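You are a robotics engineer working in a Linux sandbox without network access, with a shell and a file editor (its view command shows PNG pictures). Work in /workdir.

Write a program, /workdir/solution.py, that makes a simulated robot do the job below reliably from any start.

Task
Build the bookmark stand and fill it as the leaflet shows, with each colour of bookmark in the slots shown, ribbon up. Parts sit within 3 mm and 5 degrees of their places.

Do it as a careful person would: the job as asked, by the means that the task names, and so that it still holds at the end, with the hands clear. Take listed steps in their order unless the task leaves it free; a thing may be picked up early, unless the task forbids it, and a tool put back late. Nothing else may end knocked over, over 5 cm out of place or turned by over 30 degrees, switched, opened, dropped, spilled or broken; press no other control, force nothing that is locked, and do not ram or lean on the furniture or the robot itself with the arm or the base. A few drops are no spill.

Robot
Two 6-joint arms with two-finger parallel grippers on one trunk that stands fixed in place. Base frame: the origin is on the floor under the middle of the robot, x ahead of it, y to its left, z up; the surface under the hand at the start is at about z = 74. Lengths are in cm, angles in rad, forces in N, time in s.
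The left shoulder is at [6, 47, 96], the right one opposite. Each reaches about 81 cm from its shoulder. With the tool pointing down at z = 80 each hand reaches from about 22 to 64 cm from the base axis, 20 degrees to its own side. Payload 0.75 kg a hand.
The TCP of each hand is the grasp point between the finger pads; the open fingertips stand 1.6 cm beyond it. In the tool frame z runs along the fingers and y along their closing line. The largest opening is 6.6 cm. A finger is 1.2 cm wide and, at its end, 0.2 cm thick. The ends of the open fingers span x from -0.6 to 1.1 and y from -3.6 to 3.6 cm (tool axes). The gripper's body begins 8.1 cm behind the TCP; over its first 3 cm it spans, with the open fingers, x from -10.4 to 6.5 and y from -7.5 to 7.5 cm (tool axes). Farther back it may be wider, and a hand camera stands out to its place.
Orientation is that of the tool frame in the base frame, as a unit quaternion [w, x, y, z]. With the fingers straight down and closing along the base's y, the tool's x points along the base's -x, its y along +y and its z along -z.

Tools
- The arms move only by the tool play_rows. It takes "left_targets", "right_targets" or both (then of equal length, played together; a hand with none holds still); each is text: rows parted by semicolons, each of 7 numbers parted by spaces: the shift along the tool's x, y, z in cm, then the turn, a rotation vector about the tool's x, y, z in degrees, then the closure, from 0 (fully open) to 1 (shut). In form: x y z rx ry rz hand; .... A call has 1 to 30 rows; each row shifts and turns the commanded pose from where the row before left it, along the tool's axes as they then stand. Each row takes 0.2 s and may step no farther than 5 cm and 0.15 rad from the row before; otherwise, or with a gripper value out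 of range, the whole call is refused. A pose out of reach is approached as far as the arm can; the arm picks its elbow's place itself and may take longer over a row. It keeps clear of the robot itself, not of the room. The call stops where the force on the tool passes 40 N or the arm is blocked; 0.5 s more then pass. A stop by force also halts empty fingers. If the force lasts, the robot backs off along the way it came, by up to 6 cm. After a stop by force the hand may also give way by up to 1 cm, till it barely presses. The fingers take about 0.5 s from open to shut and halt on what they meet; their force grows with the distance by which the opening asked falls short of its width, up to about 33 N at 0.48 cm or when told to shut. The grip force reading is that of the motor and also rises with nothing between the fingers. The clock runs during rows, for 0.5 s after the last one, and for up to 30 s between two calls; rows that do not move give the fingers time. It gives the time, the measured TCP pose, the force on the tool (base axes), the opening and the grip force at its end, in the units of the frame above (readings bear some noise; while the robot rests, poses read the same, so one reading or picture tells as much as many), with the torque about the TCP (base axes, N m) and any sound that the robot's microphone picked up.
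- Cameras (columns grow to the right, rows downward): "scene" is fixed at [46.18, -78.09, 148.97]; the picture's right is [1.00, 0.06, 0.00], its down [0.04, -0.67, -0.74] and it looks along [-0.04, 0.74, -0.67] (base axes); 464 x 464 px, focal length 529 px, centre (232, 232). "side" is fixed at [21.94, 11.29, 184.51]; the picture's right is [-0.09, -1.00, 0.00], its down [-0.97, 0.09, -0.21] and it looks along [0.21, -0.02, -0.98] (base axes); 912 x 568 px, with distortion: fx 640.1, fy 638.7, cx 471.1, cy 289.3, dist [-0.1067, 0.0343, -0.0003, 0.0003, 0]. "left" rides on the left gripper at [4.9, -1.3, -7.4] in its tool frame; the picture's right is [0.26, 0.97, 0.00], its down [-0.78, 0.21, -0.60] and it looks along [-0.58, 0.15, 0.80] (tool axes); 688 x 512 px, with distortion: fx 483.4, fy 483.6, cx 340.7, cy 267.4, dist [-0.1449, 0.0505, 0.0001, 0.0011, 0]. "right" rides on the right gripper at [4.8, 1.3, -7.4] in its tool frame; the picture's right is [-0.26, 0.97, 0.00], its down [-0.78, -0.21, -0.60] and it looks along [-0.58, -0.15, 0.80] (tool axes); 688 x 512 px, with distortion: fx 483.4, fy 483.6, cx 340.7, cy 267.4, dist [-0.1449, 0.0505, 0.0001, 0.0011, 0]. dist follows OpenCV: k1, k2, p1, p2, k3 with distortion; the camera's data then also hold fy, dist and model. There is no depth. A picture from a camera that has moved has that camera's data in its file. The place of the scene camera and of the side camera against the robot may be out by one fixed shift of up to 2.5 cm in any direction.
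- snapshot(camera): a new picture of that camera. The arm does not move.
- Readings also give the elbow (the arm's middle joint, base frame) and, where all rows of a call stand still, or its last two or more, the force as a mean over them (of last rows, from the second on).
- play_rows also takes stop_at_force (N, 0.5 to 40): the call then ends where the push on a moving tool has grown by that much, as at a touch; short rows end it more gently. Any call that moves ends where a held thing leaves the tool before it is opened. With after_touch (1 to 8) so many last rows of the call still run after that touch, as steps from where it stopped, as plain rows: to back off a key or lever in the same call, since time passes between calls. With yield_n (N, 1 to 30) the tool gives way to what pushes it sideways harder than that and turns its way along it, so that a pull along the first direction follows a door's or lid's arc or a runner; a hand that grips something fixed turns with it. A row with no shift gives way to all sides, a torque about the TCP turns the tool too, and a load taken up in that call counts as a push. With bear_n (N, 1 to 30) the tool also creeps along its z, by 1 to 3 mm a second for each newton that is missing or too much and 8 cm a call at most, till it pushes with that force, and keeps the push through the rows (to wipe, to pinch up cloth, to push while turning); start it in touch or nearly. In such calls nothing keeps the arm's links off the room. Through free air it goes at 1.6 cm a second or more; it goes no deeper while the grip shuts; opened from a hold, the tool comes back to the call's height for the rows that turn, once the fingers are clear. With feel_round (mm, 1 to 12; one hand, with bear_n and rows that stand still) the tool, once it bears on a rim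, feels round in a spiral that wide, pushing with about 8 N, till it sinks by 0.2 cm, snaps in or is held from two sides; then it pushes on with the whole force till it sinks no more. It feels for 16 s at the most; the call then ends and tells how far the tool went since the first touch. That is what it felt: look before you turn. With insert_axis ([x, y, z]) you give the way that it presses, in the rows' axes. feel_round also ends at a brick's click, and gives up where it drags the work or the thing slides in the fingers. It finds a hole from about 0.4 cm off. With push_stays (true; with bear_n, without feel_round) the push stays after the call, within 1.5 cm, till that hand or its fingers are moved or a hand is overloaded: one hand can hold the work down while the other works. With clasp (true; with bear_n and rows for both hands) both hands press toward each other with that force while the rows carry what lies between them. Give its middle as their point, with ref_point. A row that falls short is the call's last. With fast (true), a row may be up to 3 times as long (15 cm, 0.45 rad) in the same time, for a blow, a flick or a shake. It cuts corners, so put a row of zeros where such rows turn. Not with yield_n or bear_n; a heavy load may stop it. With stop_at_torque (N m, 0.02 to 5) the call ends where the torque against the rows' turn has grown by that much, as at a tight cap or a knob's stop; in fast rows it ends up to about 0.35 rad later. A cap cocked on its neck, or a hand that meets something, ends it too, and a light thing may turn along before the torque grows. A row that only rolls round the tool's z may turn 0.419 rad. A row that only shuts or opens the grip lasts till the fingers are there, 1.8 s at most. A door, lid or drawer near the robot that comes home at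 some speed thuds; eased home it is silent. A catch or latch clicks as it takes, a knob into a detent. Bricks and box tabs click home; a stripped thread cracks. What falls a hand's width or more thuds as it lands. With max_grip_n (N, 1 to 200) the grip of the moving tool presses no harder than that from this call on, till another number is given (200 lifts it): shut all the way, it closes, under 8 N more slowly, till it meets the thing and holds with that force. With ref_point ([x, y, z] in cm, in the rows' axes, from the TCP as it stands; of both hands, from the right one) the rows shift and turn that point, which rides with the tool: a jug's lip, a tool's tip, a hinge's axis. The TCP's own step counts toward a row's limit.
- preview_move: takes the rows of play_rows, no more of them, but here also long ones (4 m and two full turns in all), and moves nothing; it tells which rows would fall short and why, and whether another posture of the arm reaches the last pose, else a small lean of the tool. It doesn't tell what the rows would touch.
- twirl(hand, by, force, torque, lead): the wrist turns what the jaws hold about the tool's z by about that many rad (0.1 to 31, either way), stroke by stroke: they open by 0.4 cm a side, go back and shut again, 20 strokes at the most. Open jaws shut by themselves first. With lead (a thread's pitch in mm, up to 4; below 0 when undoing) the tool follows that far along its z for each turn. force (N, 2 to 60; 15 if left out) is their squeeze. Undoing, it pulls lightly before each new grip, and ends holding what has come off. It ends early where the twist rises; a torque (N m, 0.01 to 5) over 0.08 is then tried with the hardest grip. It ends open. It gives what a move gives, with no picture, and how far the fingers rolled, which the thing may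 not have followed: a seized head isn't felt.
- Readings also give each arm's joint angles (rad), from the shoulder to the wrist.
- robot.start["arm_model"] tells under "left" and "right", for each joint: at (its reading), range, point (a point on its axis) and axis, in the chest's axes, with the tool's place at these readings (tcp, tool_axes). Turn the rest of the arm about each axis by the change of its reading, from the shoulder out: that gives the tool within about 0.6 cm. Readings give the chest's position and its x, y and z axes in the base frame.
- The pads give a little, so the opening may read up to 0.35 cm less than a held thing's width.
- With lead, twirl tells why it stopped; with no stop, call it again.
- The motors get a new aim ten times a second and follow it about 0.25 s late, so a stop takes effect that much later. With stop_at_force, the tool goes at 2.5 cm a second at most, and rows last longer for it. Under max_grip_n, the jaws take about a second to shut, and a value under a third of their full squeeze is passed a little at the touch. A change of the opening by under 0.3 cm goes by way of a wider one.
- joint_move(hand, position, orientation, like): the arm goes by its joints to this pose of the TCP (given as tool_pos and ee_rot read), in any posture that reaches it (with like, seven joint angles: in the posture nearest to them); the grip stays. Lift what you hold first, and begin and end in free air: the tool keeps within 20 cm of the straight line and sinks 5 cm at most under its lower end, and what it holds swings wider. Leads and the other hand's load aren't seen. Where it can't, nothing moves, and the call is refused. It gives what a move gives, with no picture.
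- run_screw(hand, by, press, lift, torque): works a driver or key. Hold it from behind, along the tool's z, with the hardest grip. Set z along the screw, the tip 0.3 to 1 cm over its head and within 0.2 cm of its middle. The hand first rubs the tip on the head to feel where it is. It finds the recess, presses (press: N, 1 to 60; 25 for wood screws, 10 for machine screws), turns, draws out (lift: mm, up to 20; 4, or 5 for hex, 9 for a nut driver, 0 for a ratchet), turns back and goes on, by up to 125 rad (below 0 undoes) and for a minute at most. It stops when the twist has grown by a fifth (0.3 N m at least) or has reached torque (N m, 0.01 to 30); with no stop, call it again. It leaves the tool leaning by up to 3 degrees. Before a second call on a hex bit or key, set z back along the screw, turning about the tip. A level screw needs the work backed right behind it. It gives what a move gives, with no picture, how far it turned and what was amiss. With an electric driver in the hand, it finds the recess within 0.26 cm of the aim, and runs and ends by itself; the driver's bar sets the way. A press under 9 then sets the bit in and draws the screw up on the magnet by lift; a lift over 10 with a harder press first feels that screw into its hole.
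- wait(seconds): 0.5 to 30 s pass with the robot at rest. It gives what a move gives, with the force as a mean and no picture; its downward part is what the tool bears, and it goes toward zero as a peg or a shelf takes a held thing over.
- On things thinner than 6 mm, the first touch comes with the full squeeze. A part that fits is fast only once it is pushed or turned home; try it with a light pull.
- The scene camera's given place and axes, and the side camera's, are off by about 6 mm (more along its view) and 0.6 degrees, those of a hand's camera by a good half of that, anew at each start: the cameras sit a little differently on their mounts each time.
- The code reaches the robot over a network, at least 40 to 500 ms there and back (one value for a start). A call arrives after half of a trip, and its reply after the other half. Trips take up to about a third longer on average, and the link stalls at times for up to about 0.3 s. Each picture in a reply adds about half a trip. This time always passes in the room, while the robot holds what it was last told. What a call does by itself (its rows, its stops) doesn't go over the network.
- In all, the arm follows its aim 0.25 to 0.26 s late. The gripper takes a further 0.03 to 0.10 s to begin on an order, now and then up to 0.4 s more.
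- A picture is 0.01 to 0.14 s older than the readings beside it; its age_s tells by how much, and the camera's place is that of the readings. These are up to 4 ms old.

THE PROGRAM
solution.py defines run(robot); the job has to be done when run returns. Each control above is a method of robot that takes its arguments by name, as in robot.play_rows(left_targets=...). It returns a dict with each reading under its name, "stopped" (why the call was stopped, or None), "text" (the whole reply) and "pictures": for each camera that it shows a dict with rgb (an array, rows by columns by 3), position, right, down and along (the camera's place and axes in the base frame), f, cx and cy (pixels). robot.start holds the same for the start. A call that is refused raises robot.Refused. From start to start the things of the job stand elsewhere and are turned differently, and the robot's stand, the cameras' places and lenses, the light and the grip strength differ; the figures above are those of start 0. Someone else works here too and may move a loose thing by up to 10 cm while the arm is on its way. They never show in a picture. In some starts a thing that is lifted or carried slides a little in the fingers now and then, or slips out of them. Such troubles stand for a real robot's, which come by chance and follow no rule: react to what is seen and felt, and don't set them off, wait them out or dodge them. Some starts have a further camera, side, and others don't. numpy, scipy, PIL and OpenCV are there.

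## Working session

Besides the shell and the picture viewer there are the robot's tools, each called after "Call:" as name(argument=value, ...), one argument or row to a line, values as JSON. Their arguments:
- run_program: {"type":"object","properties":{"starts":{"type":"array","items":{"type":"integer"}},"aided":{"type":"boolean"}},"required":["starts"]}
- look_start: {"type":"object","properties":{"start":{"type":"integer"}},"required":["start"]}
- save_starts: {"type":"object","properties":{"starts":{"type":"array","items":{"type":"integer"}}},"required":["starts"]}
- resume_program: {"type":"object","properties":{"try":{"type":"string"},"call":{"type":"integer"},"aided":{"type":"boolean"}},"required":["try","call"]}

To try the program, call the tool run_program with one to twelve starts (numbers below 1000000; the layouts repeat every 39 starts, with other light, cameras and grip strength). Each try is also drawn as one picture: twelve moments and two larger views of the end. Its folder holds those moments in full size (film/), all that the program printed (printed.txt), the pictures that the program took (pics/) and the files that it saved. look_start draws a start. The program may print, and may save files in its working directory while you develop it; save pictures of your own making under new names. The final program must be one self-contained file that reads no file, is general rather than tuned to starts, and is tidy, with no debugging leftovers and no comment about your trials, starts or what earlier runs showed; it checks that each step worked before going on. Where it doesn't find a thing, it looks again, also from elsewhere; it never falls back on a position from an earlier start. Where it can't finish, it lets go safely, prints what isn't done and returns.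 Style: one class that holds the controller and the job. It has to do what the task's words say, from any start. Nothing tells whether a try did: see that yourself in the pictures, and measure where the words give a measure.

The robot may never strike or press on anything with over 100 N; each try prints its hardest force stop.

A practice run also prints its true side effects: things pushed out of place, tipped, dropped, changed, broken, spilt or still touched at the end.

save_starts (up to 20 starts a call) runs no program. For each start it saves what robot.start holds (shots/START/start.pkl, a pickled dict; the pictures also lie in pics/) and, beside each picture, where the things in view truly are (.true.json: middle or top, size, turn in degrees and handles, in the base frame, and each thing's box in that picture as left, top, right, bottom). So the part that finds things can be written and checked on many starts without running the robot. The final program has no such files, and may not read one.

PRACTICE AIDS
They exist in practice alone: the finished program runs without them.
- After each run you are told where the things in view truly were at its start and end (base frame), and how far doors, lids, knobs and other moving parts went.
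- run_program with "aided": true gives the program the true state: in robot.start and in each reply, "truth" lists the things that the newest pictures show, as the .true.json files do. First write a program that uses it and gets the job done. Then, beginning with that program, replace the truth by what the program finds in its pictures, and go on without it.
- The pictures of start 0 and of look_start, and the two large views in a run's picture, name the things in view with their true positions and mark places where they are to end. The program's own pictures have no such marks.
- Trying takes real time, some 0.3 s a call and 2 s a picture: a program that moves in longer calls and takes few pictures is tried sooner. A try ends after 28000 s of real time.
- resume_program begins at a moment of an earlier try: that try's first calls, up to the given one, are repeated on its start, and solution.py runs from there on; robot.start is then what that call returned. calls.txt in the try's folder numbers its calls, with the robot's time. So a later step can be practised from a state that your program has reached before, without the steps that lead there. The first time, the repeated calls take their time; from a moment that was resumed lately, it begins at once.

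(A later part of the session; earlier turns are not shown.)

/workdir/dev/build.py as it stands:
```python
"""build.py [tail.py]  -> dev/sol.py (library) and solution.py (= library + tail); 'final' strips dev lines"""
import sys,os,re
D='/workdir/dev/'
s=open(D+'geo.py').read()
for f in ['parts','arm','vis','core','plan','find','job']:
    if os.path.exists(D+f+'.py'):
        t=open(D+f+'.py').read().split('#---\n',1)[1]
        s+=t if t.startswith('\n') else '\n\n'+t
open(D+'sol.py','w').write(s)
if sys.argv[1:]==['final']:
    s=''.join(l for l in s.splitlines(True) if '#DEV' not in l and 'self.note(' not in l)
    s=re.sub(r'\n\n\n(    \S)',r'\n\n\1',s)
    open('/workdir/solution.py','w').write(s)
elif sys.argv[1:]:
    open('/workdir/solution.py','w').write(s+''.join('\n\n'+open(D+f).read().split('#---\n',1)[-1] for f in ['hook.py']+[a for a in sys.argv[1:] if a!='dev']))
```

```bash
cd /workdir/dev; cat core.py; cat hook.py; cat ../mont.py
```

```text
from vis import *
from arm import *
#---
# ---------------------------------------------------------------- the robot and its job

HANDS = ("left", "right")
OTHER = {"left": "right", "right": "left"}
HOME = {"left": frame((27, 42, 108), facing(-10)), "right": frame((27, -42, 108), facing(10))}
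RAILS = ("rail 1", "rail 2")
BOOKMARKS = tuple(f"bookmark {number}" for number in range(1, 9))
PALETTE = ("green", "pink", "yellow", "blue")
LIGHT_GRIP, FULL_GRIP = 3, 200
WORKPLACE = flat(29, 4, TABLE, -90)  # where both arms reach all of the stand
SPHERE = Rotation.create_group("O").apply((0.36, 0.36, 0.86))

# Doubts about poses, as covariances.
JOINT_DOUBT = np.diag(np.radians([1.2, 0.6, 0.8, 3, 2, 3.3]) ** 2)  # the motors' readings
SLOP = spread(0.08, 0.08, 0.08, 0.2, 0.2, 0.2)  # the part of an arm's error that changes with its posture
JITTER = spread(0.012, 0.012, 0.012, 0.08, 0.08, 0.08)  # the fit of one shape to a picture
ROUGH = spread(0.1, 0.1, 0.1, 0.4, 0.4, 0.4)  # the fit of a group of shapes
FLATNESS = spread(0.01, 0.01, 0.02, 0.05, 0.05, 0.05)  # a thing that lies on the table
NUDGE = spread(0.12, 0.12, 0.001, 0.002, 0.002, 0.5)  # how far a touch slides it
SETTLING = spread(0.1, 0.1, 0.12, 2.0, 0.6, 0.5)  # a part that has just been let go
SEATED = spread(0.04, 0.04, 0.02, 2.0, 0.1, 0.2)  # a part in its place
SWAY = spread(0.005, 0.02, 0.005, 2.0, 0.05, 0.2)  # how far a bookmark tips in its slot


class Trouble(Exception):
    """A step did not work."""


class BookmarkStand:
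    """Controls both arms, keeps one joint estimate of arms, cameras and parts, and does the job."""

    def __init__(self, robot):
        self.robot = robot
        self.reading = robot.start
        self.rng = np.random.default_rng(0)
        self.nodes, self.doubt = {}, np.zeros((0, 0))
        self.links = {hand: arm_links(robot.start, hand) for hand in HANDS}
        self.arms, self.steps = {}, leaflet_steps()
        self.votes = np.zeros((len(BOOKMARKS), len(PALETTE)))
        for hand in HANDS:
            links, tool = self.links[hand], self.read_tool(hand)
            picture = robot.start["pictures"].get(hand) or robot.snapshot(camera=hand)["pictures"][hand]
            self.arms[hand] = Record(links=links, angles=inverse(links, tool), offsets=np.zeros(6), command=tool,
                                     opening=WIDEST, learnt=np.zeros((2, 6)), way=np.zeros(6), in_step=False,
                                     grasp=None, mount=inv(tool) @ camera_pose(picture), view=develop(picture, None))
            self.add(hand + " shoulder", None, frame(links.shoulder), spread(0.4, 0.4, 0.3, 0.15, 0.15, 0.1))
            self.add(hand + " joints", hand + " shoulder", np.eye(4), JOINT_DOUBT)
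            self.add(hand + " flange", hand + " joints", np.eye(4), spread(0.15, 0.1, 0.15, 0.3, 0.3, 0.3))
            self.add(hand, hand + " flange", np.eye(4), SLOP)
            self.add(hand + " camera", hand, self.arms[hand].mount, spread(0.3, 0.3, 0.5, 0.3, 0.3, 0.4))
            self.pose_joints(hand)
            self.absorb(self.sensitivity(hand), np.diag([4.0, 4, 4, 0, 0, 0]), JITTER)
        self.lay_out_kit()

    def note(self, *items):  #DEV
        pass  #DEV

    # ------------------------------------------------------------ the estimate

    def add(self, name, parent, pose, doubt, body=None):
        """Enters a frame with its pose on its parent, or starts its estimate anew."""
        if name not in self.nodes:
            block = slice(len(self.doubt), len(self.doubt) + 6)
            self.nodes[name] = Record(block=block, gain=np.eye(6), shape=None, tumbled=False)
            self.doubt = np.pad(self.doubt, (0, 6))
        node = self.nodes[name]
        node.parent, node.pose, node.shape, node.lost = parent, pose, body or node.shape, False
        self.doubt[node.block] = self.doubt[:, node.block] = 0
        self.doubt[node.block, node.block] = doubt

    def where(self, name):
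        if name is None:
            return np.eye(4)
        return self.where(self.nodes[name].parent) @ self.nodes[name].pose

    def relative(self, name, origin):
        return inv(self.where(origin)) @ self.where(name)

    def sensitivity(self, name, origin=None):
        """How errors of the whole estimate move a frame against another, in its own axes."""
        if name is None:
            return np.zeros((6, len(self.doubt)))
        node = self.nodes[name]
        rows = adjoint(inv(node.pose)) @ self.sensitivity(node.parent)
        rows[:, node.block] += node.gain
        return rows if origin is None else rows - adjoint(self.relative(origin, name)) @ self.sensitivity(origin)

    def doubt_of(self, name, origin=None):
        rows = self.sensitivity(name, origin)
        return rows @ self.doubt @ rows.T

    def loosen(self, name, doubt):
        block = self.nodes[name].block
        self.doubt[block, block] += doubt

    def attach(self, name, parent, doubt):
        """Lets a thing ride on another frame from where it is now."""
        node = self.nodes[name]
        change = np.eye(len(self.doubt))
        change[node.block] = self.sensitivity(name, parent)
        node.pose, node.parent = self.relative(name, parent), parent
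        self.doubt = change @ self.doubt @ change.T
        self.loosen(name, doubt)

    def pose_joints(self, hand):
        arm, node = self.arms[hand], self.nodes[hand + " joints"]
        tool, node.gain, _ = forward(arm.links, arm.angles + arm.offsets)
        node.pose = frame(-arm.links.shoulder) @ tool

    def set_angles(self, hand, tool):
        """Takes in a read pose; the part of the arm's error that depends on posture fades with the way gone."""
        arm, node = self.arms[hand], self.nodes[hand]
        kept = np.exp(-separation(forward(arm.links, arm.angles)[0], tool) / 40)
        arm.angles = inverse(arm.links, tool)
        node.pose = twist(kept * untwist(node.pose))
        self.doubt[node.block] *= kept
        self.doubt[:, node.block] *= kept
        self.loosen(hand, (1 - kept ** 2) * SLOP)
        self.pose_joints(hand)

    def absorb(self, rows, information, noise):
        cross = self.doubt @ rows.T
        self.doubt -= cross @ information @ inv(np.eye(6) + (rows @ cross + noise) @ information) @ cross.T
        self.doubt = (self.doubt + self.doubt.T) / 2

    def correct(self, name, origin, pose, information, noise):
        """Kalman update from the fitted pose of one frame on another."""
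        rows, prior = self.sensitivity(name, origin), self.doubt_of(name, origin)
        expected = self.relative(name, origin)
        goal = expected @ twist(prior @ inv(prior + noise) @ untwist(inv(expected) @ pose))
        for _ in range(2):
            miss = untwist(inv(self.relative(name, origin)) @ goal)
            change = self.doubt @ rows.T @ np.linalg.solve(prior + 0.01 * noise, miss)
            for key, node in self.nodes.items():
                if key.endswith("joints"):
                    self.arms[key.split()[0]].offsets += change[node.block]
                    self.pose_joints(key.split()[0])
                else:
                    node.pose = node.pose @ twist(change[node.block])
        self.absorb(self.sensitivity(name, origin), information, noise)

    def lose(self, name):
        """Notes that a part has fallen; it is to be sought on the table below."""
        node, pose = self.nodes[name], self.where(name)
        lying = tipped(node.shape, 0 if name in RAILS else 90)
        self.add(name, None, flat(*pose[:2, 3], TABLE, yaw_of(pose)) @ lying, ROUGH)
        node.lost, node.tumbled = True, name in RAILS

    def known(self, name):
        return name is None or not self.nodes[name].lost and self.known(self.nodes[name].parent)

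    def things(self):
        return [name for name, node in self.nodes.items() if node.shape and self.known(name)]

    def family(self, name):
        """A thing and all that rides on it."""
        return [name] + [member for child, node in self.nodes.items() if node.parent == name and not node.lost
                         for member in self.family(child)]

    def held(self, hand):
        return next((name for name in self.things() if self.nodes[name].parent == hand), None)

    # ------------------------------------------------------------ seeing

    def snap(self, hand):
        """A new picture from a hand, with both grippers masked out."""
        arm = self.arms[hand]
        picture = self.robot.snapshot(camera=hand)["pictures"][hand]
        self.set_angles(hand, camera_pose(picture) @ inv(arm.mount))
        view = arm.view = develop(picture, arm.view.cast)
        view.camera, view.fits = hand + " camera", {}
        for owner in HANDS:
            for side in (-1, 1):
                corners = finger_corners(self.reading[owner + "_opening"], side)
                corners = [*corners, *(1.7 * corners[4:] - 0.7 * corners[:4])]
                paint(view.covered, view, apply(self.relative(owner, view.camera), corners))
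        other = OTHER[hand]
        balls = hand_balls(other, self.reading[other + "_opening"])
        centres, radii = arm_balls(self.links[other], self.where(other)[None], balls)
        for centre, radius in zip(apply(inv(self.where(view.camera)), centres[0, 6:]), radii[6:]):
            paint(view.covered, view, centre + 0.85 * radius * SPHERE)
        view.covered = cv2.dilate(view.covered, np.ones((9, 9)))
        return view

    def scene(self, view, without=()):
        return [(self.nodes[name].shape, self.relative(name, view.camera))
                for name in self.things() if name not in without]

    def try_fit(self, view, name, slack=JITTER, together=False, start=None):
        names = self.family(name) if together else [name]
        members = [(self.nodes[member].shape, self.relative(member, name)) for member in names]
        fit = fit_edges(view, members, self.relative(name, view.camera) if start is None else start,
                        self.doubt_of(name, view.camera) + slack, self.scene(view, names), self.rng)
        if fit:
            fit.faint = self.nodes[name].shape.colour == "white"
            washed_out = not together and fit.edges > 0.6 and fit.colour > 0.08  # by sunlight or shadow
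            fit.good = (fit.edges > (0.36 if fit.faint else 0.48) and (fit.colour > 0.3 or washed_out)
                        and fit.surprise < 6)
        return fit

    def update(self, view, names=None):
        """Fits the things in a picture one by one, the best known and best seen first."""
        scene, seen = self.scene(view), {}
        for name in names or self.things():
            pose = self.relative(name, view.camera)
            edges = visible_edges(view, self.nodes[name].shape, pose, scene)
            edge_on = name in BOOKMARKS and abs(inv(pose)[1, 3]) < 0.17 * norm(inv(pose)[:3, 3] - (0, 0, 7))
            if edges.weight.sum() > 6 and not edge_on:
                slopes = np.hstack([edges.gradient, np.cross(edges.points, edges.gradient)]) @ adjoint(pose)
                seen[name] = (edges.weight.sum(), slopes.T @ slopes / len(slopes))

        def blur(name):
            return np.sqrt((self.doubt_of(name, view.camera) * seen[name][1]).sum())

        def promise(name):
            return sum(seen[member][0] for member in self.family(name) if member in seen) / (3 + blur(name))

        while seen:
            name = max(seen, key=promise)
            if blur(name) > 4 and len(self.family(name)) > 1:
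                fit = self.try_fit(view, name, ROUGH, together=True)
                if fit and fit.good and fit.amount > 2 * blur(name):
                    self.correct(name, view.camera, fit.pose, fit.information, ROUGH)
            fit = self.try_fit(view, name) if seen[name][0] > min(1.5 * blur(name), 30) else None
            if fit:
                view.fits[name] = fit
                if fit.good:
                    self.correct(name, view.camera, fit.pose, fit.information, JITTER)
            del seen[name]
        return view

    def calibrate_camera(self, hand, view):
        """Finds where the camera sits on its hand from the outline of the open fingers."""
        bare = Record(**{**vars(view), "covered": 0 * view.covered})
        fits = [fit_edges(bare, [(fingers_shape(), np.eye(4))], self.relative(hand, view.camera),
                          self.doubt_of(hand, view.camera) + JITTER, [], self.rng) for _ in range(4)]
        fit = max(filter(None, fits), key=lambda fit: fit.edges, default=None)
        if fit is None or fit.edges < 0.8:
            return False
        self.correct(hand, view.camera, fit.pose, fit.information / 4, JITTER)
        return True

    # ------------------------------------------------------------ moving

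    def read_tool(self, hand):
        waist, shoulder, _, elbow, roll, pitch, spin = self.reading[hand + "_joint angles"]
        sign = self.links[hand].mirror
        angles = (sign * waist, shoulder, elbow - np.pi / 2, sign * roll, pitch, sign * spin)
        return forward(self.links[hand], angles)[0]

    def as_read(self, hand, poses):
        """The joint angles that will be read when the tool truly is at these poses."""
        arm = self.arms[hand]
        ideal = frame(arm.links.shoulder) @ inv(self.where(hand + " shoulder")) @ poses
        return inverse(arm.links, ideal @ self.relative(hand + " joints", hand)) - arm.offsets

    def play(self, hand, commands, **options):
        """Sends commanded poses as rows; tells whether they all ran."""
        arm = self.arms[hand]
        rows = []
        for command in commands:
            step = untwist(inv(arm.command) @ command)
            count = int(max(norm(step[:3]) / 4.8, norm(step[3:]) / 0.145)) + 1
            for index in range(count):
                shift = twist(-step * index / count)[:3, :3] @ step[:3] / count
                rows.append([*shift, *np.degrees(step[3:] / count), 1 - arm.opening / WIDEST])
            arm.command = command
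        for first in range(0, len(rows), 30):
            text = "; ".join(" ".join(f"{value:.4f}" for value in row) for row in rows[first:first + 30])
            self.reading = self.robot.play_rows(**{hand + "_targets": text}, **options)
            self.set_angles(hand, self.read_tool(hand))
            done = not self.reading["stopped"] and "out of reach" not in self.reading["text"]
            if not done:
                arm.command, arm.in_step = self.read_tool(hand), False
            self.check_hold(hand)
            if not done:
                break
        return done

    def check_hold(self, hand):
        """Notices a part that has left the fingers. Over the place it came from or goes to, it has fallen in there."""
        name, arm = self.held(hand), self.arms[hand]
        if name and not arm.opening and (self.reading[hand + "_opening"] < 0.1
                                         or "left the tool" in (self.reading["stopped"] or "")):
            self.note("DROP", name, self.where(name), self.reading[hand + "_opening"], self.reading["text"][-200:])
            for parent, pose in arm.grasp.places:
                if parent and norm((self.relative(name, parent) - pose)[:3, 3] * (1, 1, 0.15)) < 0.7:
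                    self.add(name, parent, pose, 4 * SETTLING)
                    break
            else:
                self.lose(name)
            raise Trouble(f"the {name} slipped out of the fingers")

    def renew_command(self, hand):
        """Rows only give steps, so after a call that fell short the aim is set outright. Needs free air."""
        arm = self.arms[hand]
        aim = forward(arm.links, arm.angles + joint_play(arm.links, arm.angles)[0])[0]
        try:
            self.reading = self.robot.joint_move(
                hand=hand, position=aim[:3, 3].tolist(), like=list(self.reading[hand + "_joint angles"]),
                orientation=np.roll(Rotation.from_matrix(aim[:3, :3]).as_quat(), 1).tolist())
        except self.robot.Refused:
            return
        self.set_angles(hand, self.read_tool(hand))
        arm.command, arm.in_step, arm.learnt = aim, not self.reading["stopped"], np.zeros((2, 6))

    def follow(self, hand, poses, learn=True, hold=1, **options):
        """Runs through true tool poses, each joint's aim leading it by its sag and friction."""
        arm = self.arms[hand]
        turning = start = arm.angles
        spare = inverse(arm.links, arm.command) - start - joint_play(arm.links, start)[0]
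        way, commands = np.zeros(6), []
        for angles in self.as_read(hand, np.array(poses)):
            moved = np.abs(angles - turning) > 6e-4
            way, turning = np.where(moved, np.sign(angles - turning), way), np.where(moved, angles, turning)
            sag, friction = joint_play(arm.links, angles)
            lead = np.where(way == 0, spare, way * friction + np.where(way > 0, *arm.learnt))
            commands.append(forward(arm.links, turning + sag + lead)[0])
        done = self.play(hand, commands + commands[-1:] * hold, **options)
        arm.way = np.where(way == 0, arm.way, way) * done
        if done and learn:
            short = np.clip(turning - arm.angles, -0.015, 0.015) * np.abs(way)
            arm.learnt = np.clip(arm.learnt + short * (0.4 + 0.15 * np.array([way, -way])), -0.04, 0.04)
        return done

    def move(self, hand, *goals, speed=3.0, **options):
        """Moves along straight legs at so many cm a row."""
        poses = [self.where(hand)]
        for goal in goals:
            poses += list(between(poses[-1], goal, eased(separation(poses[-1], goal), speed)))
        return self.follow(hand, poses[1:], **options)

    def miss(self, hand, goal, points):
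        """How far from their places some points that ride on the tool are, if the tool is to be at a goal."""
        return norm((apply(self.where(hand), points) - apply(goal, points)) * (1, 1, 0.5), axis=-1).max()

    def settle(self, hand, goal, points, tolerance=0.1):
        """Edges each joint the rest of the way; one that has to turn back first crosses its dead band."""
        arm = self.arms[hand]
        wanted = self.as_read(hand, goal)
        for _ in range(3):
            if self.miss(hand, goal, points) < tolerance:
                return True
            short, jacobian = wanted - arm.angles, forward(arm.links, wanted)[1]
            lever = norm(jacobian[:3].T[:, None] + np.cross(jacobian[3:].T[:, None], points), axis=2).max(1)
            way = np.sign(short) * (np.abs(short) * lever > 0.5 * tolerance)
            lead = np.abs(way) * (0.8 * short + 0.7 * (way - arm.way) * joint_play(arm.links, wanted)[1])
            arm.way = np.where(way == 0, arm.way, way)
            if not self.play(hand, [forward(arm.links, inverse(arm.links, arm.command) + lead)[0]] * 2):
                break
        return self.miss(hand, goal, points) < tolerance

    def grip(self, hand, opening, **options):
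        """Opens or shuts the fingers, each joint's aim amid its dead band so that the arm stays put."""
        arm = self.arms[hand]
        arm.opening, arm.way = opening, np.zeros(6)
        rest = arm.angles + joint_play(arm.links, arm.angles)[0] + arm.learnt.mean(0)
        self.play(hand, [forward(arm.links, rest)[0]] * 3, **options)
        return self.reading[hand + "_opening"]
#---
import pickle as _pk, time as _time, traceback as _tb, copy as _copy, os as _os
np.set_printoptions(linewidth=220, suppress=True, precision=2, legacy='1.25')
_TN = {'rack': ('wood parts board', 1.9), 'holder': ('bookmark holder', 1.6), 'base': ('stand base', .7), 'side': ('stepped side', 2.3),
       'rail': ('slotted rail', 1.1), 'sign': ('pink sign', 2), 'back': ('back board', 2.8), 'bookmark': (' bookmark', 7.7)}
_DEG = np.array([1, 1, 1, 57.3, 57.3, 57.3])
class Tap:
    def __init__(s, robot):
        s.r = robot; s.start = robot.start; s.Refused = robot.Refused; s.n = 0; s.truth = robot.start.get('truth'); s.f = open('log.txt', 'w', buffering=1); s.clock = 0; s.t0 = _time.time()
    def log(s, *a): print('%d|%.0f|' % (s.n, s.clock), *a, file=s.f)
    def snapshot(s, camera):
        r = s.r.snapshot(camera=camera); s.n += 1; s.pic = r['pictures'][camera]; s.truth = r.get('truth'); return r
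    def __getattr__(s, k):
        def call(**kw):
            r = getattr(s.r, k)(**kw); s.n += 1; s.clock = r.get('clock', s.clock)
            extra = [l for l in r['text'].split('\n') if not l.startswith(('left_', 'right_', 'chest', 'clock', 'left joints', 'right joints'))]
            if extra or r.get('stopped'): s.log('TEXT', extra or r.get('stopped'))
            return r
        return call
class Dev(BookmarkStand):
    def __init__(s, robot):
        s.depth = 0; _os.makedirs('st', exist_ok=True); super().__init__(Tap(robot))
    def note(s, *a):
        if isinstance(a[0], str) and a[0] == 'STEP': _pk.dump(s.state(), open('st/step%d.state' % s.robot.n, 'wb'))
        if isinstance(a[0], str) and a[0] == 'cand':
            f = a[4]; a = (a[0], a[1], '%.2f' % a[2], a[3][:2, 3], '%.0f' % yaw_of(a[3]), f and 'e%.2f c%.2f sh%.2f su%.1f' % (f.edges, f.colour, f.share, f.surprise))
        s.robot.log(*[round(float(x), 3) if isinstance(x, float) else untwist(x) * _DEG if isinstance(x, np.ndarray) and x.shape == (4, 4) else x for x in a])
    def state(s):
        d = {k: v for k, v in vars(s).items() if k not in ('robot', 'nodes', 'arms', 'reading')}
        d['reading'] = {k: v for k, v in s.reading.items() if k not in ('pictures', 'truth')}
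        d['nodes'] = {n: Record(**{**vars(v), 'shape': v.shape and v.shape.colour, 'roll': v.shape and v.shape.roll}) for n, v in s.nodes.items()}
        d['arms'] = {h: Record(**{**vars(a), 'view': Record(cast=a.view.cast)}) for h, a in s.arms.items()}
        return d
    def snap(s, hand):
        d = _pk.dumps(s.state()); v = super().snap(hand); p = dict(s.robot.pic); p['rgb'] = cv2.imencode('.png', p['rgb'], [cv2.IMWRITE_PNG_COMPRESSION, 1])[1]
        _pk.dump((hand, d, p, s.robot.truth), open('st/%04d.pkl' % s.robot.n, 'wb')); return v
    def play(s, hand, commands, **kw):
        a = s.arms[hand]; rec = dict(n=s.robot.n, hand=hand, q0=a.angles.copy(), c0=inverse(a.links, a.command), c=inverse(a.links, np.array(commands)), way=a.way.copy(), learnt=a.learnt.copy(), held=s.held(hand), by=[f.name for f in _tb.extract_stack(limit=5)][:-1])
        try: return super().play(hand, commands, **kw)
        finally:
            rec.update(q1=a.angles.copy(), F=s.reading[hand + '_contact_force'], o=s.reading[hand + '_opening']); _pk.dump(rec, open('moves.pkl', 'ab'))
    def finish(s): s.build(); s.persist(s.retire); s.note('DONE', [t.label for t in s.steps if not t.done])
    def true(s, n):
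        key, dz = _TN[n.split()[0]]; T = s.where(n); c = apply(T, (0, 0, dz))
        t = [x for x in s.robot.truth or [] if x['name'].endswith(key)]
        if not t: return ''
        x = min(t, key=lambda x: norm(c - x['centre'])); e = c - x['centre']
        return '(%.1f %.1f %.1f y%.0f t%d/%.0f)' % (*e, wrap(yaw_of(T) - x['yaw'], 180), x['tilt'], np.degrees(np.arccos(min(1, T[2, 2]))))
    def update(s, view, names=None):
        v = super().update(view, names)
        s.robot.log('SEE', view.camera[0], '; '.join('%s%s %.2f/%.2f/%.2f/%.0f/%.1f%s' % ('' if f.good else '!', n.replace('bookmark ', 'bm'), f.edges, f.weakest, f.colour, f.amount, f.surprise, s.true(n)) for n, f in v.fits.items() if not names or n in names))
        return v
def run(robot):
    try:
        if robot.start.get('clock', 9) > 1:
            d = _pk.load(open(open('/workdir/dev/resume.txt').read().strip(), 'rb'))
            s = Dev.__new__(Dev); st = _pk.load(open('/workdir/shots/0/start.pkl', 'rb')); s0 = BookmarkStand(Record(start=st)); vars(s).update(vars(s0)); vars(s).update(d); s.robot = Tap(robot); _os.makedirs('st', exist_ok=True)
            for n, v in s.nodes.items():
                if v.shape: v.shape = Record(**{**vars(s0.nodes[n].shape), 'colour': v.shape})
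            s.steps = [Record(**{**vars(a), "part": b.part, "pose": b.pose, "done": b.done}) for a, b in zip(leaflet_steps(), s.steps)]
            s.finish()
        else:
            s = Dev(robot); s.work()
    except Exception: s.robot.log(_tb.format_exc()); print(_tb.format_exc()[-150:])
    s.robot.log('END real %.0f cpu %.0f' % (_time.time() - s.robot.t0, _time.process_time()))
import sys
from PIL import Image, ImageDraw
def mont(files,out,cols=2,rot=True,scale=1.0):
    ims=[Image.open(f).convert('RGB') for f in files]
    ims=[m.rotate(180) if (rot and m.size==(688,512)) else m for m in ims]
    w=max(m.size[0] for m in ims); h=max(m.size[1] for m in ims)
    w,h=int(w*scale),int(h*scale)
    W=Image.new('RGB',(w*cols,h*((len(ims)+cols-1)//cols)))
    for i,m in enumerate(ims):
        m=m.resize((int(m.size[0]*scale),int(m.size[1]*scale)),Image.LANCZOS)
        ImageDraw.Draw(m).text((3,3),files[i].split('/')[-1],fill=(255,0,255))
        W.paste(m,((i%cols)*w,(i//cols)*h))
    W.save(out,quality=90)
if __name__=='__main__':
    mont(sys.argv[4:],sys.argv[1],int(sys.argv[2]),True,float(sys.argv[3]))
```

```bash
cd /workdir; P=runs/036_start91/pics; python3 mont.py my/m.jpg 3 0.7 $P/019_left.png $P/034_left.png $P/037_left.png $P/053_right.png $P/056_right.png $P/059_right.png $P/066_right.png $P/070_right.png $P/075_right.png
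```

```text
(no output)
```

View /workdir/my/m.jpg

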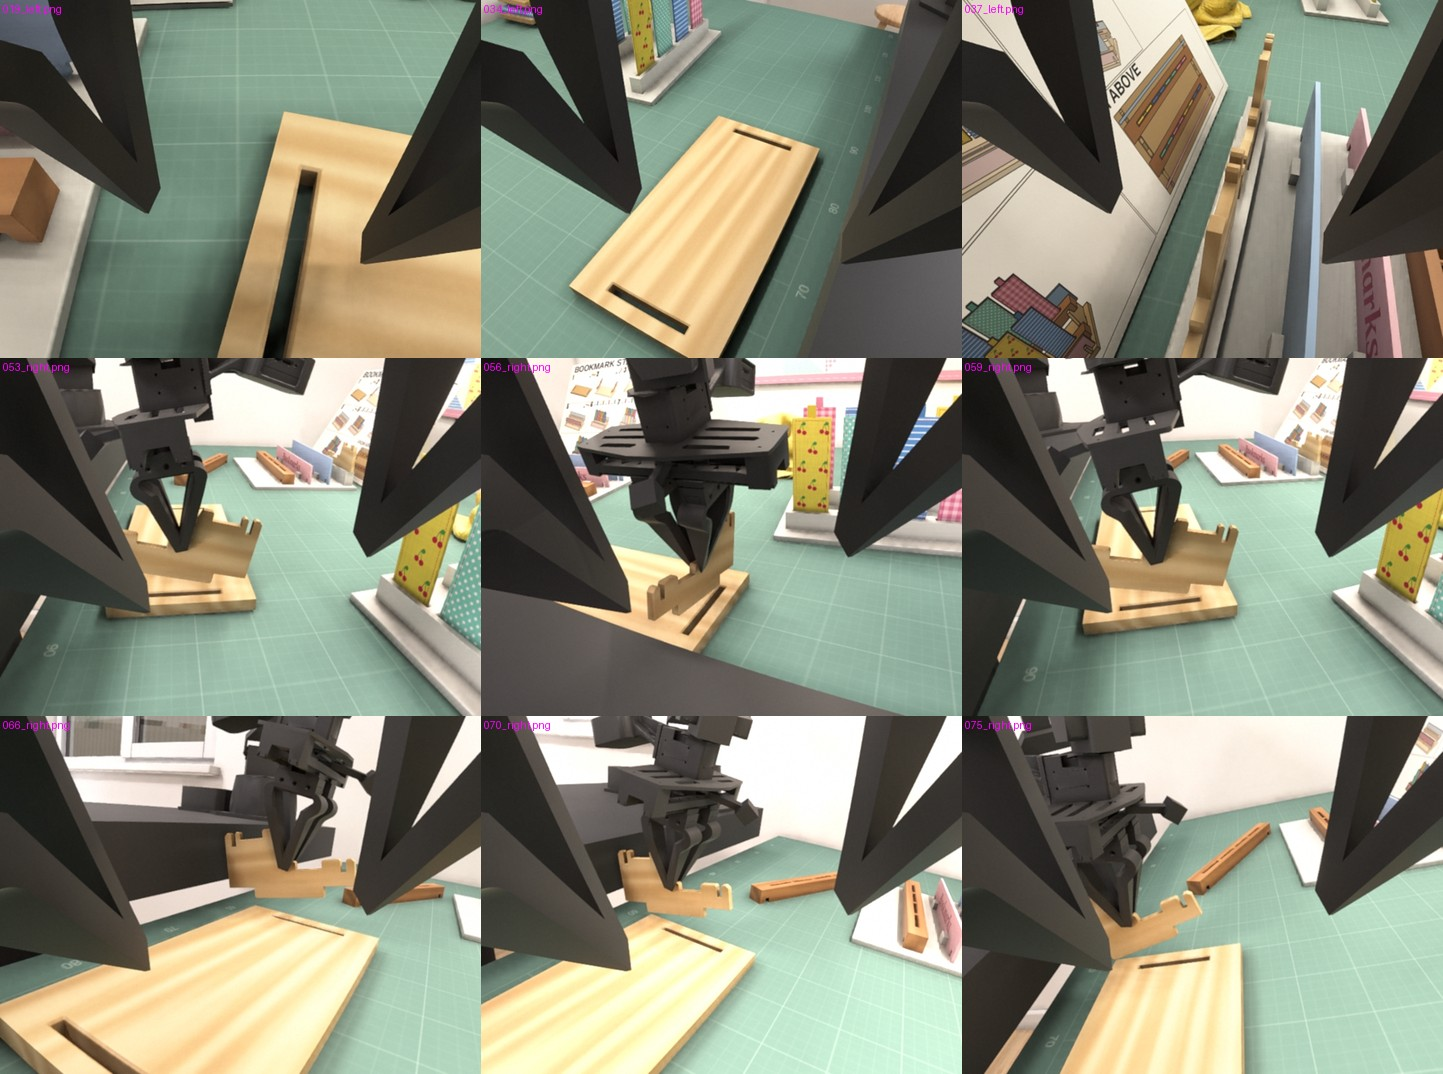

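```bash
cd /workdir; ls runs/036_start95/pics/*.png | wc -l; ls runs/036_start95/pics/*.png | sed 's/.*\///' | tr '\n' ' '; echo; ls runs/036_start98/pics/*.png | sed 's/.*\///' | tr '\n' ' '; cd dev; python3 build.py dev
```

```text
107
000_left.png 000_right.png 000_scene.png 000_side.png 001_left.png 002_right.png 006_left.png 010_right.png 013_left.png 015_right.png 018_left.png 020_left.png 035_left.png 039_right.png 041_right.png 060_right.png 064_left.png 076_right.png 077_left.png 080_right.png 081_left.png 086_right.png 091_right.png 093_right.png 098_right.png 101_left.png 110_right.png 111_left.png 114_right.png 115_left.png 118_right.png 120_right.png 125_right.png 127_left.png 130_left.png 139_right.png 140_left.png 142_right.png 143_left.png 147_right.png 151_right.png 153_right.png 157_right.png 161_left.png 163_left.png 176_right.png 177_left.png 179_right.png 180_left.png 184_right.png 187_right.png 191_right.png 193_right.png 197_right.png 199_right.png 200_left.png 203_right.png 207_right.png 211_right.png 212_left.png 214_right.png 216_right.png 217_left.png 219_right.png 221_right.png 224_right.png 227_right.png 228_left.png 230_right.png 234_right.png 237_right.png 240_right.png 242_right.png 243_left.png 245_right.png 246_left.png 250_right.png 252_right.png 255_right.png 258_right.png 259_left.png 264_right.png 268_right.png 271_right.png 274_right.png 275_left.png 277_right.png 279_right.png 280_left.png 285_right.png 287_right.png 295_right.png 297_right.png 301_right.png 303_right.png 305_right.png 307_right.png 313_left.png 315_left.png 326_left.png 328_left.png 338_left.png 340_left.png 351_left.png 353_left.png 364_left.png 366_left.png 
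000_left.png 000_right.png 000_scene.png 000_side.png 001_left.png 002_right.png 006_left.png 010_right.png 013_left.png 015_right.png 018_left.png 020_left.png 036_left.png 039_left.png 051_right.png 052_left.png 054_right.png 055_left.png 060_right.png 063_right.png 068_right.png 071_left.png 081_right.png 082_left.png 084_right.png 086_left.png 091_right.png 095_right.png 097_right.png 102_right.png 104_left.png 107_left.png 119_right.png 120_left.png 122_right.png 123_left.png 128_right.png 131_right.png 134_right.png 138_right.png 142_left.png 144_left.png 149_left.png 151_left.png 163_right.png 165_right.png 168_right.png 169_left.png 171_right.png 173_right.png 175_right.png 178_right.png 183_right.png 184_left.png 186_right.png 187_left.png 191_right.png 193_right.png 197_right.png 203_right.png 205_right.png 206_left.png 209_right.png 215_right.png 219_right.png 221_right.png 222_left.png 224_right.png 228_right.png 230_right.png 232_right.png 238_right.png 241_right.png 242_left.png 244_right.png 245_left.png 248_right.png 251_right.png 258_right.png 260_right.png 261_left.png 266_right.png 269_right.png 272_right.png 273_left.png 275_right.png 276_left.png 279_right.png 286_right.png 290_right.png 292_right.png 293_left.png 296_right.png 303_right.png 306_right.png 307_left.png 309_right.png 310_left.png 313_right.png 315_right.png 319_right.png 321_right.png 322_left.png 326_right.png 332_right.png 335_right.png 336_left.png 338_right.png 339_left.png 341_right.png 343_right.png 347_right.png 349_right.png 350_left.png 352_right.png 355_right.png 361_right.png 363_right.png 364_left.png 366_right.png 367_left.png 372_right.png 375_right.png 379_right.png 381_right.png 382_left.png 384_right.png 390_right.png 394_right.png 396_right.png 397_left.png 399_right.png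 401_right.png 403_right.png 405_right.png 412_right.png 413_left.png 415_right.png 417_right.png 419_right.png 422_right.png 
```

Call:
run_program(
  starts=[91,95,98],
  aided=true,
)

```text
start 91: the program ran to its end; ended at 1145 s after 640 calls; force stops 0; side effects: none; picture: runs/037_start91/film.png
truly, at the start (base frame, cm): bookmark stand base middle [46.0, 9.8, 74.7], turned -105.0 degrees; stepped side middle [63.9, 49.7, 80.1], turned -90.0 degrees; stepped side middle [63.9, 35.3, 80.1], turned -90.0 degrees; slotted rail middle [34.8, 43.0, 75.1], turned 63.0 degrees; slotted rail middle [50.7, 42.5, 75.9], turned -90.0 degrees; pink sign middle [55.3, 42.5, 76.8], turned -90.0 degrees; blue back board middle [59.5, 42.5, 77.6], turned -90.0 degrees; green bookmark middle [59.1, -22.6, 82.7], turned -84.0 degrees; pink bookmark middle [50.8, -29.4, 82.7], turned -84.0 degrees; yellow bookmark middle [48.6, -12.1, 82.7], turned -84.0 degrees; blue bookmark middle [58.2, -16.9, 82.7], turned -84.0 degrees; yellow bookmark middle [59.8, -28.4, 82.7], turned -84.0 degrees; blue bookmark middle [50.2, -23.6, 82.7], turned -84.0 degrees; green bookmark middle [49.5, -17.9, 82.7], turned -84.0 degrees; pink bookmark middle [57.8, -11.1, 82.7], turned -84.0 degrees; wood parts board middle [54.5, 42.5, 75.9], turned -90.0 degrees
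truly, at the end (base frame, cm): bookmark stand base middle [29.6, 4.1, 74.7], turned -89.0 degrees; stepped side middle [29.8, -7.1, 77.7], turned 1.0 degrees; stepped side middle [29.5, 15.3, 77.7], turned 1.0 degrees; slotted rail middle [33.1, 4.2, 80.5], turned -89.0 degrees; slotted rail middle [27.5, 4.0, 77.3], turned 91.0 degrees; pink sign middle [24.3, 4.0, 77.6], turned -89.0 degrees; blue back board middle [35.0, 4.1, 81.4], turned -89.0 degrees; green bookmark middle [33.4, 1.6, 87.8], turned -89.0 degrees; pink bookmark middle [27.2, 6.5, 84.6], turned 91.0 degrees; yellow bookmark middle [27.7, 1.5, 84.6], turned 91.0 degrees; blue bookmark middle [33.1, 6.8, 87.8], turned -89.0 degrees; yellow bookmark middle [32.9, 11.8, 87.8], turned -89.0 degrees; blue bookmark middle [27.8, -3.6, 84.6], turned 90.0 degrees; green bookmark middle [27.4, 11.7, 84.6], turned 91.0 degrees; pink bookmark middle [33.3, -3.4, 87.8], turned -89.0 degrees; wood parts board middle [54.5, 42.5, 75.9], turned -90.0 degrees
The stand is built and filled.

start 95: the program ran to its end; ended at 1067 s after 522 calls; force stops 0; side effects: none; picture: runs/037_start95/film.png
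truly, at the start (base frame, cm): bookmark stand base middle [44.2, -4.1, 74.7], turned -173.0 degrees; stepped side middle [58.9, 39.7, 80.1], turned -90.0 degrees; stepped side middle [58.9, 25.3, 80.1], turned -90.0 degrees; slotted rail middle [38.6, 19.8, 75.9], turned 76.0 degrees; slotted rail middle [45.7, 32.5, 75.9], turned -90.0 degrees; pink sign middle [50.3, 32.5, 76.8], turned -90.0 degrees; blue back board middle [54.5, 32.5, 77.6], turned -90.0 degrees; green bookmark middle [54.2, -31.5, 82.7], turned -83.0 degrees; pink bookmark middle [46.0, -38.4, 82.7], turned -83.0 degrees; yellow bookmark middle [43.5, -21.2, 82.7], turned -83.0 degrees; blue bookmark middle [53.2, -25.8, 82.7], turned -83.0 degrees; yellow bookmark middle [55.0, -37.2, 82.7], turned -83.0 degrees; blue bookmark middle [45.3, -32.6, 82.7], turned -83.0 degrees; green bookmark middle [44.5, -26.9, 82.7], turned -83.0 degrees; pink bookmark middle [52.7, -20.0, 82.7], turned -83.0 degrees; wood parts board middle [49.5, 32.5, 75.9], turned -90.0 degrees
truly, at the end (base frame, cm): bookmark stand base middle [29.7, 3.7, 74.7], turned -93.0 degrees; stepped side middle [29.2, -7.5, 77.7], turned -3.0 degrees; stepped side middle [30.3, 14.9, 77.7], turned -3.0 degrees; slotted rail middle [33.1, 3.5, 80.5], turned 87.0 degrees; slotted rail middle [27.5, 3.8, 77.3], turned -93.0 degrees; pink sign middle [24.3, 3.9, 77.6], turned -93.0 degrees; blue back board middle [35.1, 3.4, 81.4], turned -93.0 degrees; green bookmark middle [32.8, 0.9, 87.8], turned 87.0 degrees; pink bookmark middle [27.7, 6.3, 84.6], turned 86.0 degrees; yellow bookmark middle [27.4, 1.2, 84.6], turned 86.0 degrees; blue bookmark middle [33.1, 6.2, 87.8], turned 87.0 degrees; yellow bookmark middle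 [33.5, 11.1, 87.8], turned 88.0 degrees; blue bookmark middle [26.9, -3.9, 84.6], turned 87.0 degrees; green bookmark middle [28.1, 11.4, 84.6], turned 87.0 degrees; pink bookmark middle [32.6, -4.2, 87.8], turned 87.0 degrees; bookmark holder middle [49.1, -29.2, 75.6], turned -82.0 degrees
The stand is built and filled.

start 98: the program ran to its end; ended at 1041 s after 509 calls; force stops 0; side effects: none; picture: runs/037_start98/film.png
truly, at the start (base frame, cm): bookmark stand base middle [44.7, -4.9, 74.7], turned 177.0 degrees; stepped side middle [63.9, 34.7, 80.1], turned -90.0 degrees; stepped side middle [63.9, 20.3, 80.1], turned -90.0 degrees; slotted rail middle [39.6, 35.7, 75.6], turned 117.0 degrees; slotted rail middle [50.7, 27.5, 75.9], turned -90.0 degrees; pink sign middle [55.3, 27.5, 76.8], turned -90.0 degrees; blue back board middle [59.5, 27.5, 77.6], turned -90.0 degrees; green bookmark middle [57.6, -36.4, 82.7], turned -91.0 degrees; pink bookmark middle [48.5, -42.0, 82.7], turned -91.0 degrees; yellow bookmark middle [48.5, -24.6, 82.7], turned -91.0 degrees; blue bookmark middle [57.4, -30.6, 82.7], turned -91.0 degrees; yellow bookmark middle [57.5, -42.2, 82.7], turned -91.0 degrees; blue bookmark middle [48.6, -36.2, 82.7], turned -91.0 degrees; green bookmark middle [48.7, -30.4, 82.7], turned -91.0 degrees; pink bookmark middle [57.8, -24.8, 82.7], turned -91.0 degrees; wood parts board middle [54.5, 27.5, 75.9], turned -90.0 degrees
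truly, at the end (base frame, cm): bookmark stand base middle [29.7, 4.1, 74.7], turned 92.0 degrees; stepped side middle [30.1, -7.1, 77.7], turned 2.0 degrees; stepped side middle [29.3, 15.3, 77.7], turned 2.0 degrees; slotted rail middle [33.1, 4.2, 80.5], turned 92.0 degrees; slotted rail middle [27.5, 4.1, 77.3], turned -88.0 degrees; pink sign middle [24.3, 3.9, 77.6], turned -88.0 degrees; blue back board middle [35.0, 4.3, 81.4], turned -88.0 degrees; green bookmark middle [33.4, 1.7, 87.8], turned 92.0 degrees; pink bookmark middle [27.3, 6.6, 84.6], turned 92.0 degrees; yellow bookmark middle [27.8, 1.5, 84.6], turned 92.0 degrees; blue bookmark middle [33.0, 6.8, 87.8], turned 92.0 degrees; yellow bookmark middle [33.0, 11.9, 87.8], turned 92.0 degrees; blue bookmark middle [27.9, -3.5, 84.6], turned 92.0 degrees; green bookmark middle [27.5, 11.7, 84.6], turned 92.0 degrees; pink bookmark middle [33.1, -3.5, 87.8], turned 92.0 degrees; bookmark holder middle [52.9, -33.4, 75.6], turned -91.0 degrees
The stand is built and filled.
```

```bash
cd /workdir; P=runs/036_start95/pics; python3 mont.py my/m.jpg 3 0.7 $P/176_right.png $P/184_right.png $P/197_right.png $P/211_right.png $P/242_right.png $P/274_right.png $P/285_right.png $P/297_right.png $P/301_right.png; P=runs/036_start98/pics; python3 mont.py my/m2.jpg 3 0.7 $P/151_left.png $P/163_right.png $P/165_right.png $P/168_right.png $P/169_left.png $P/173_right.png $P/183_right.png $P/191_right.png $P/205_right.png
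```

```text
(no output)
```

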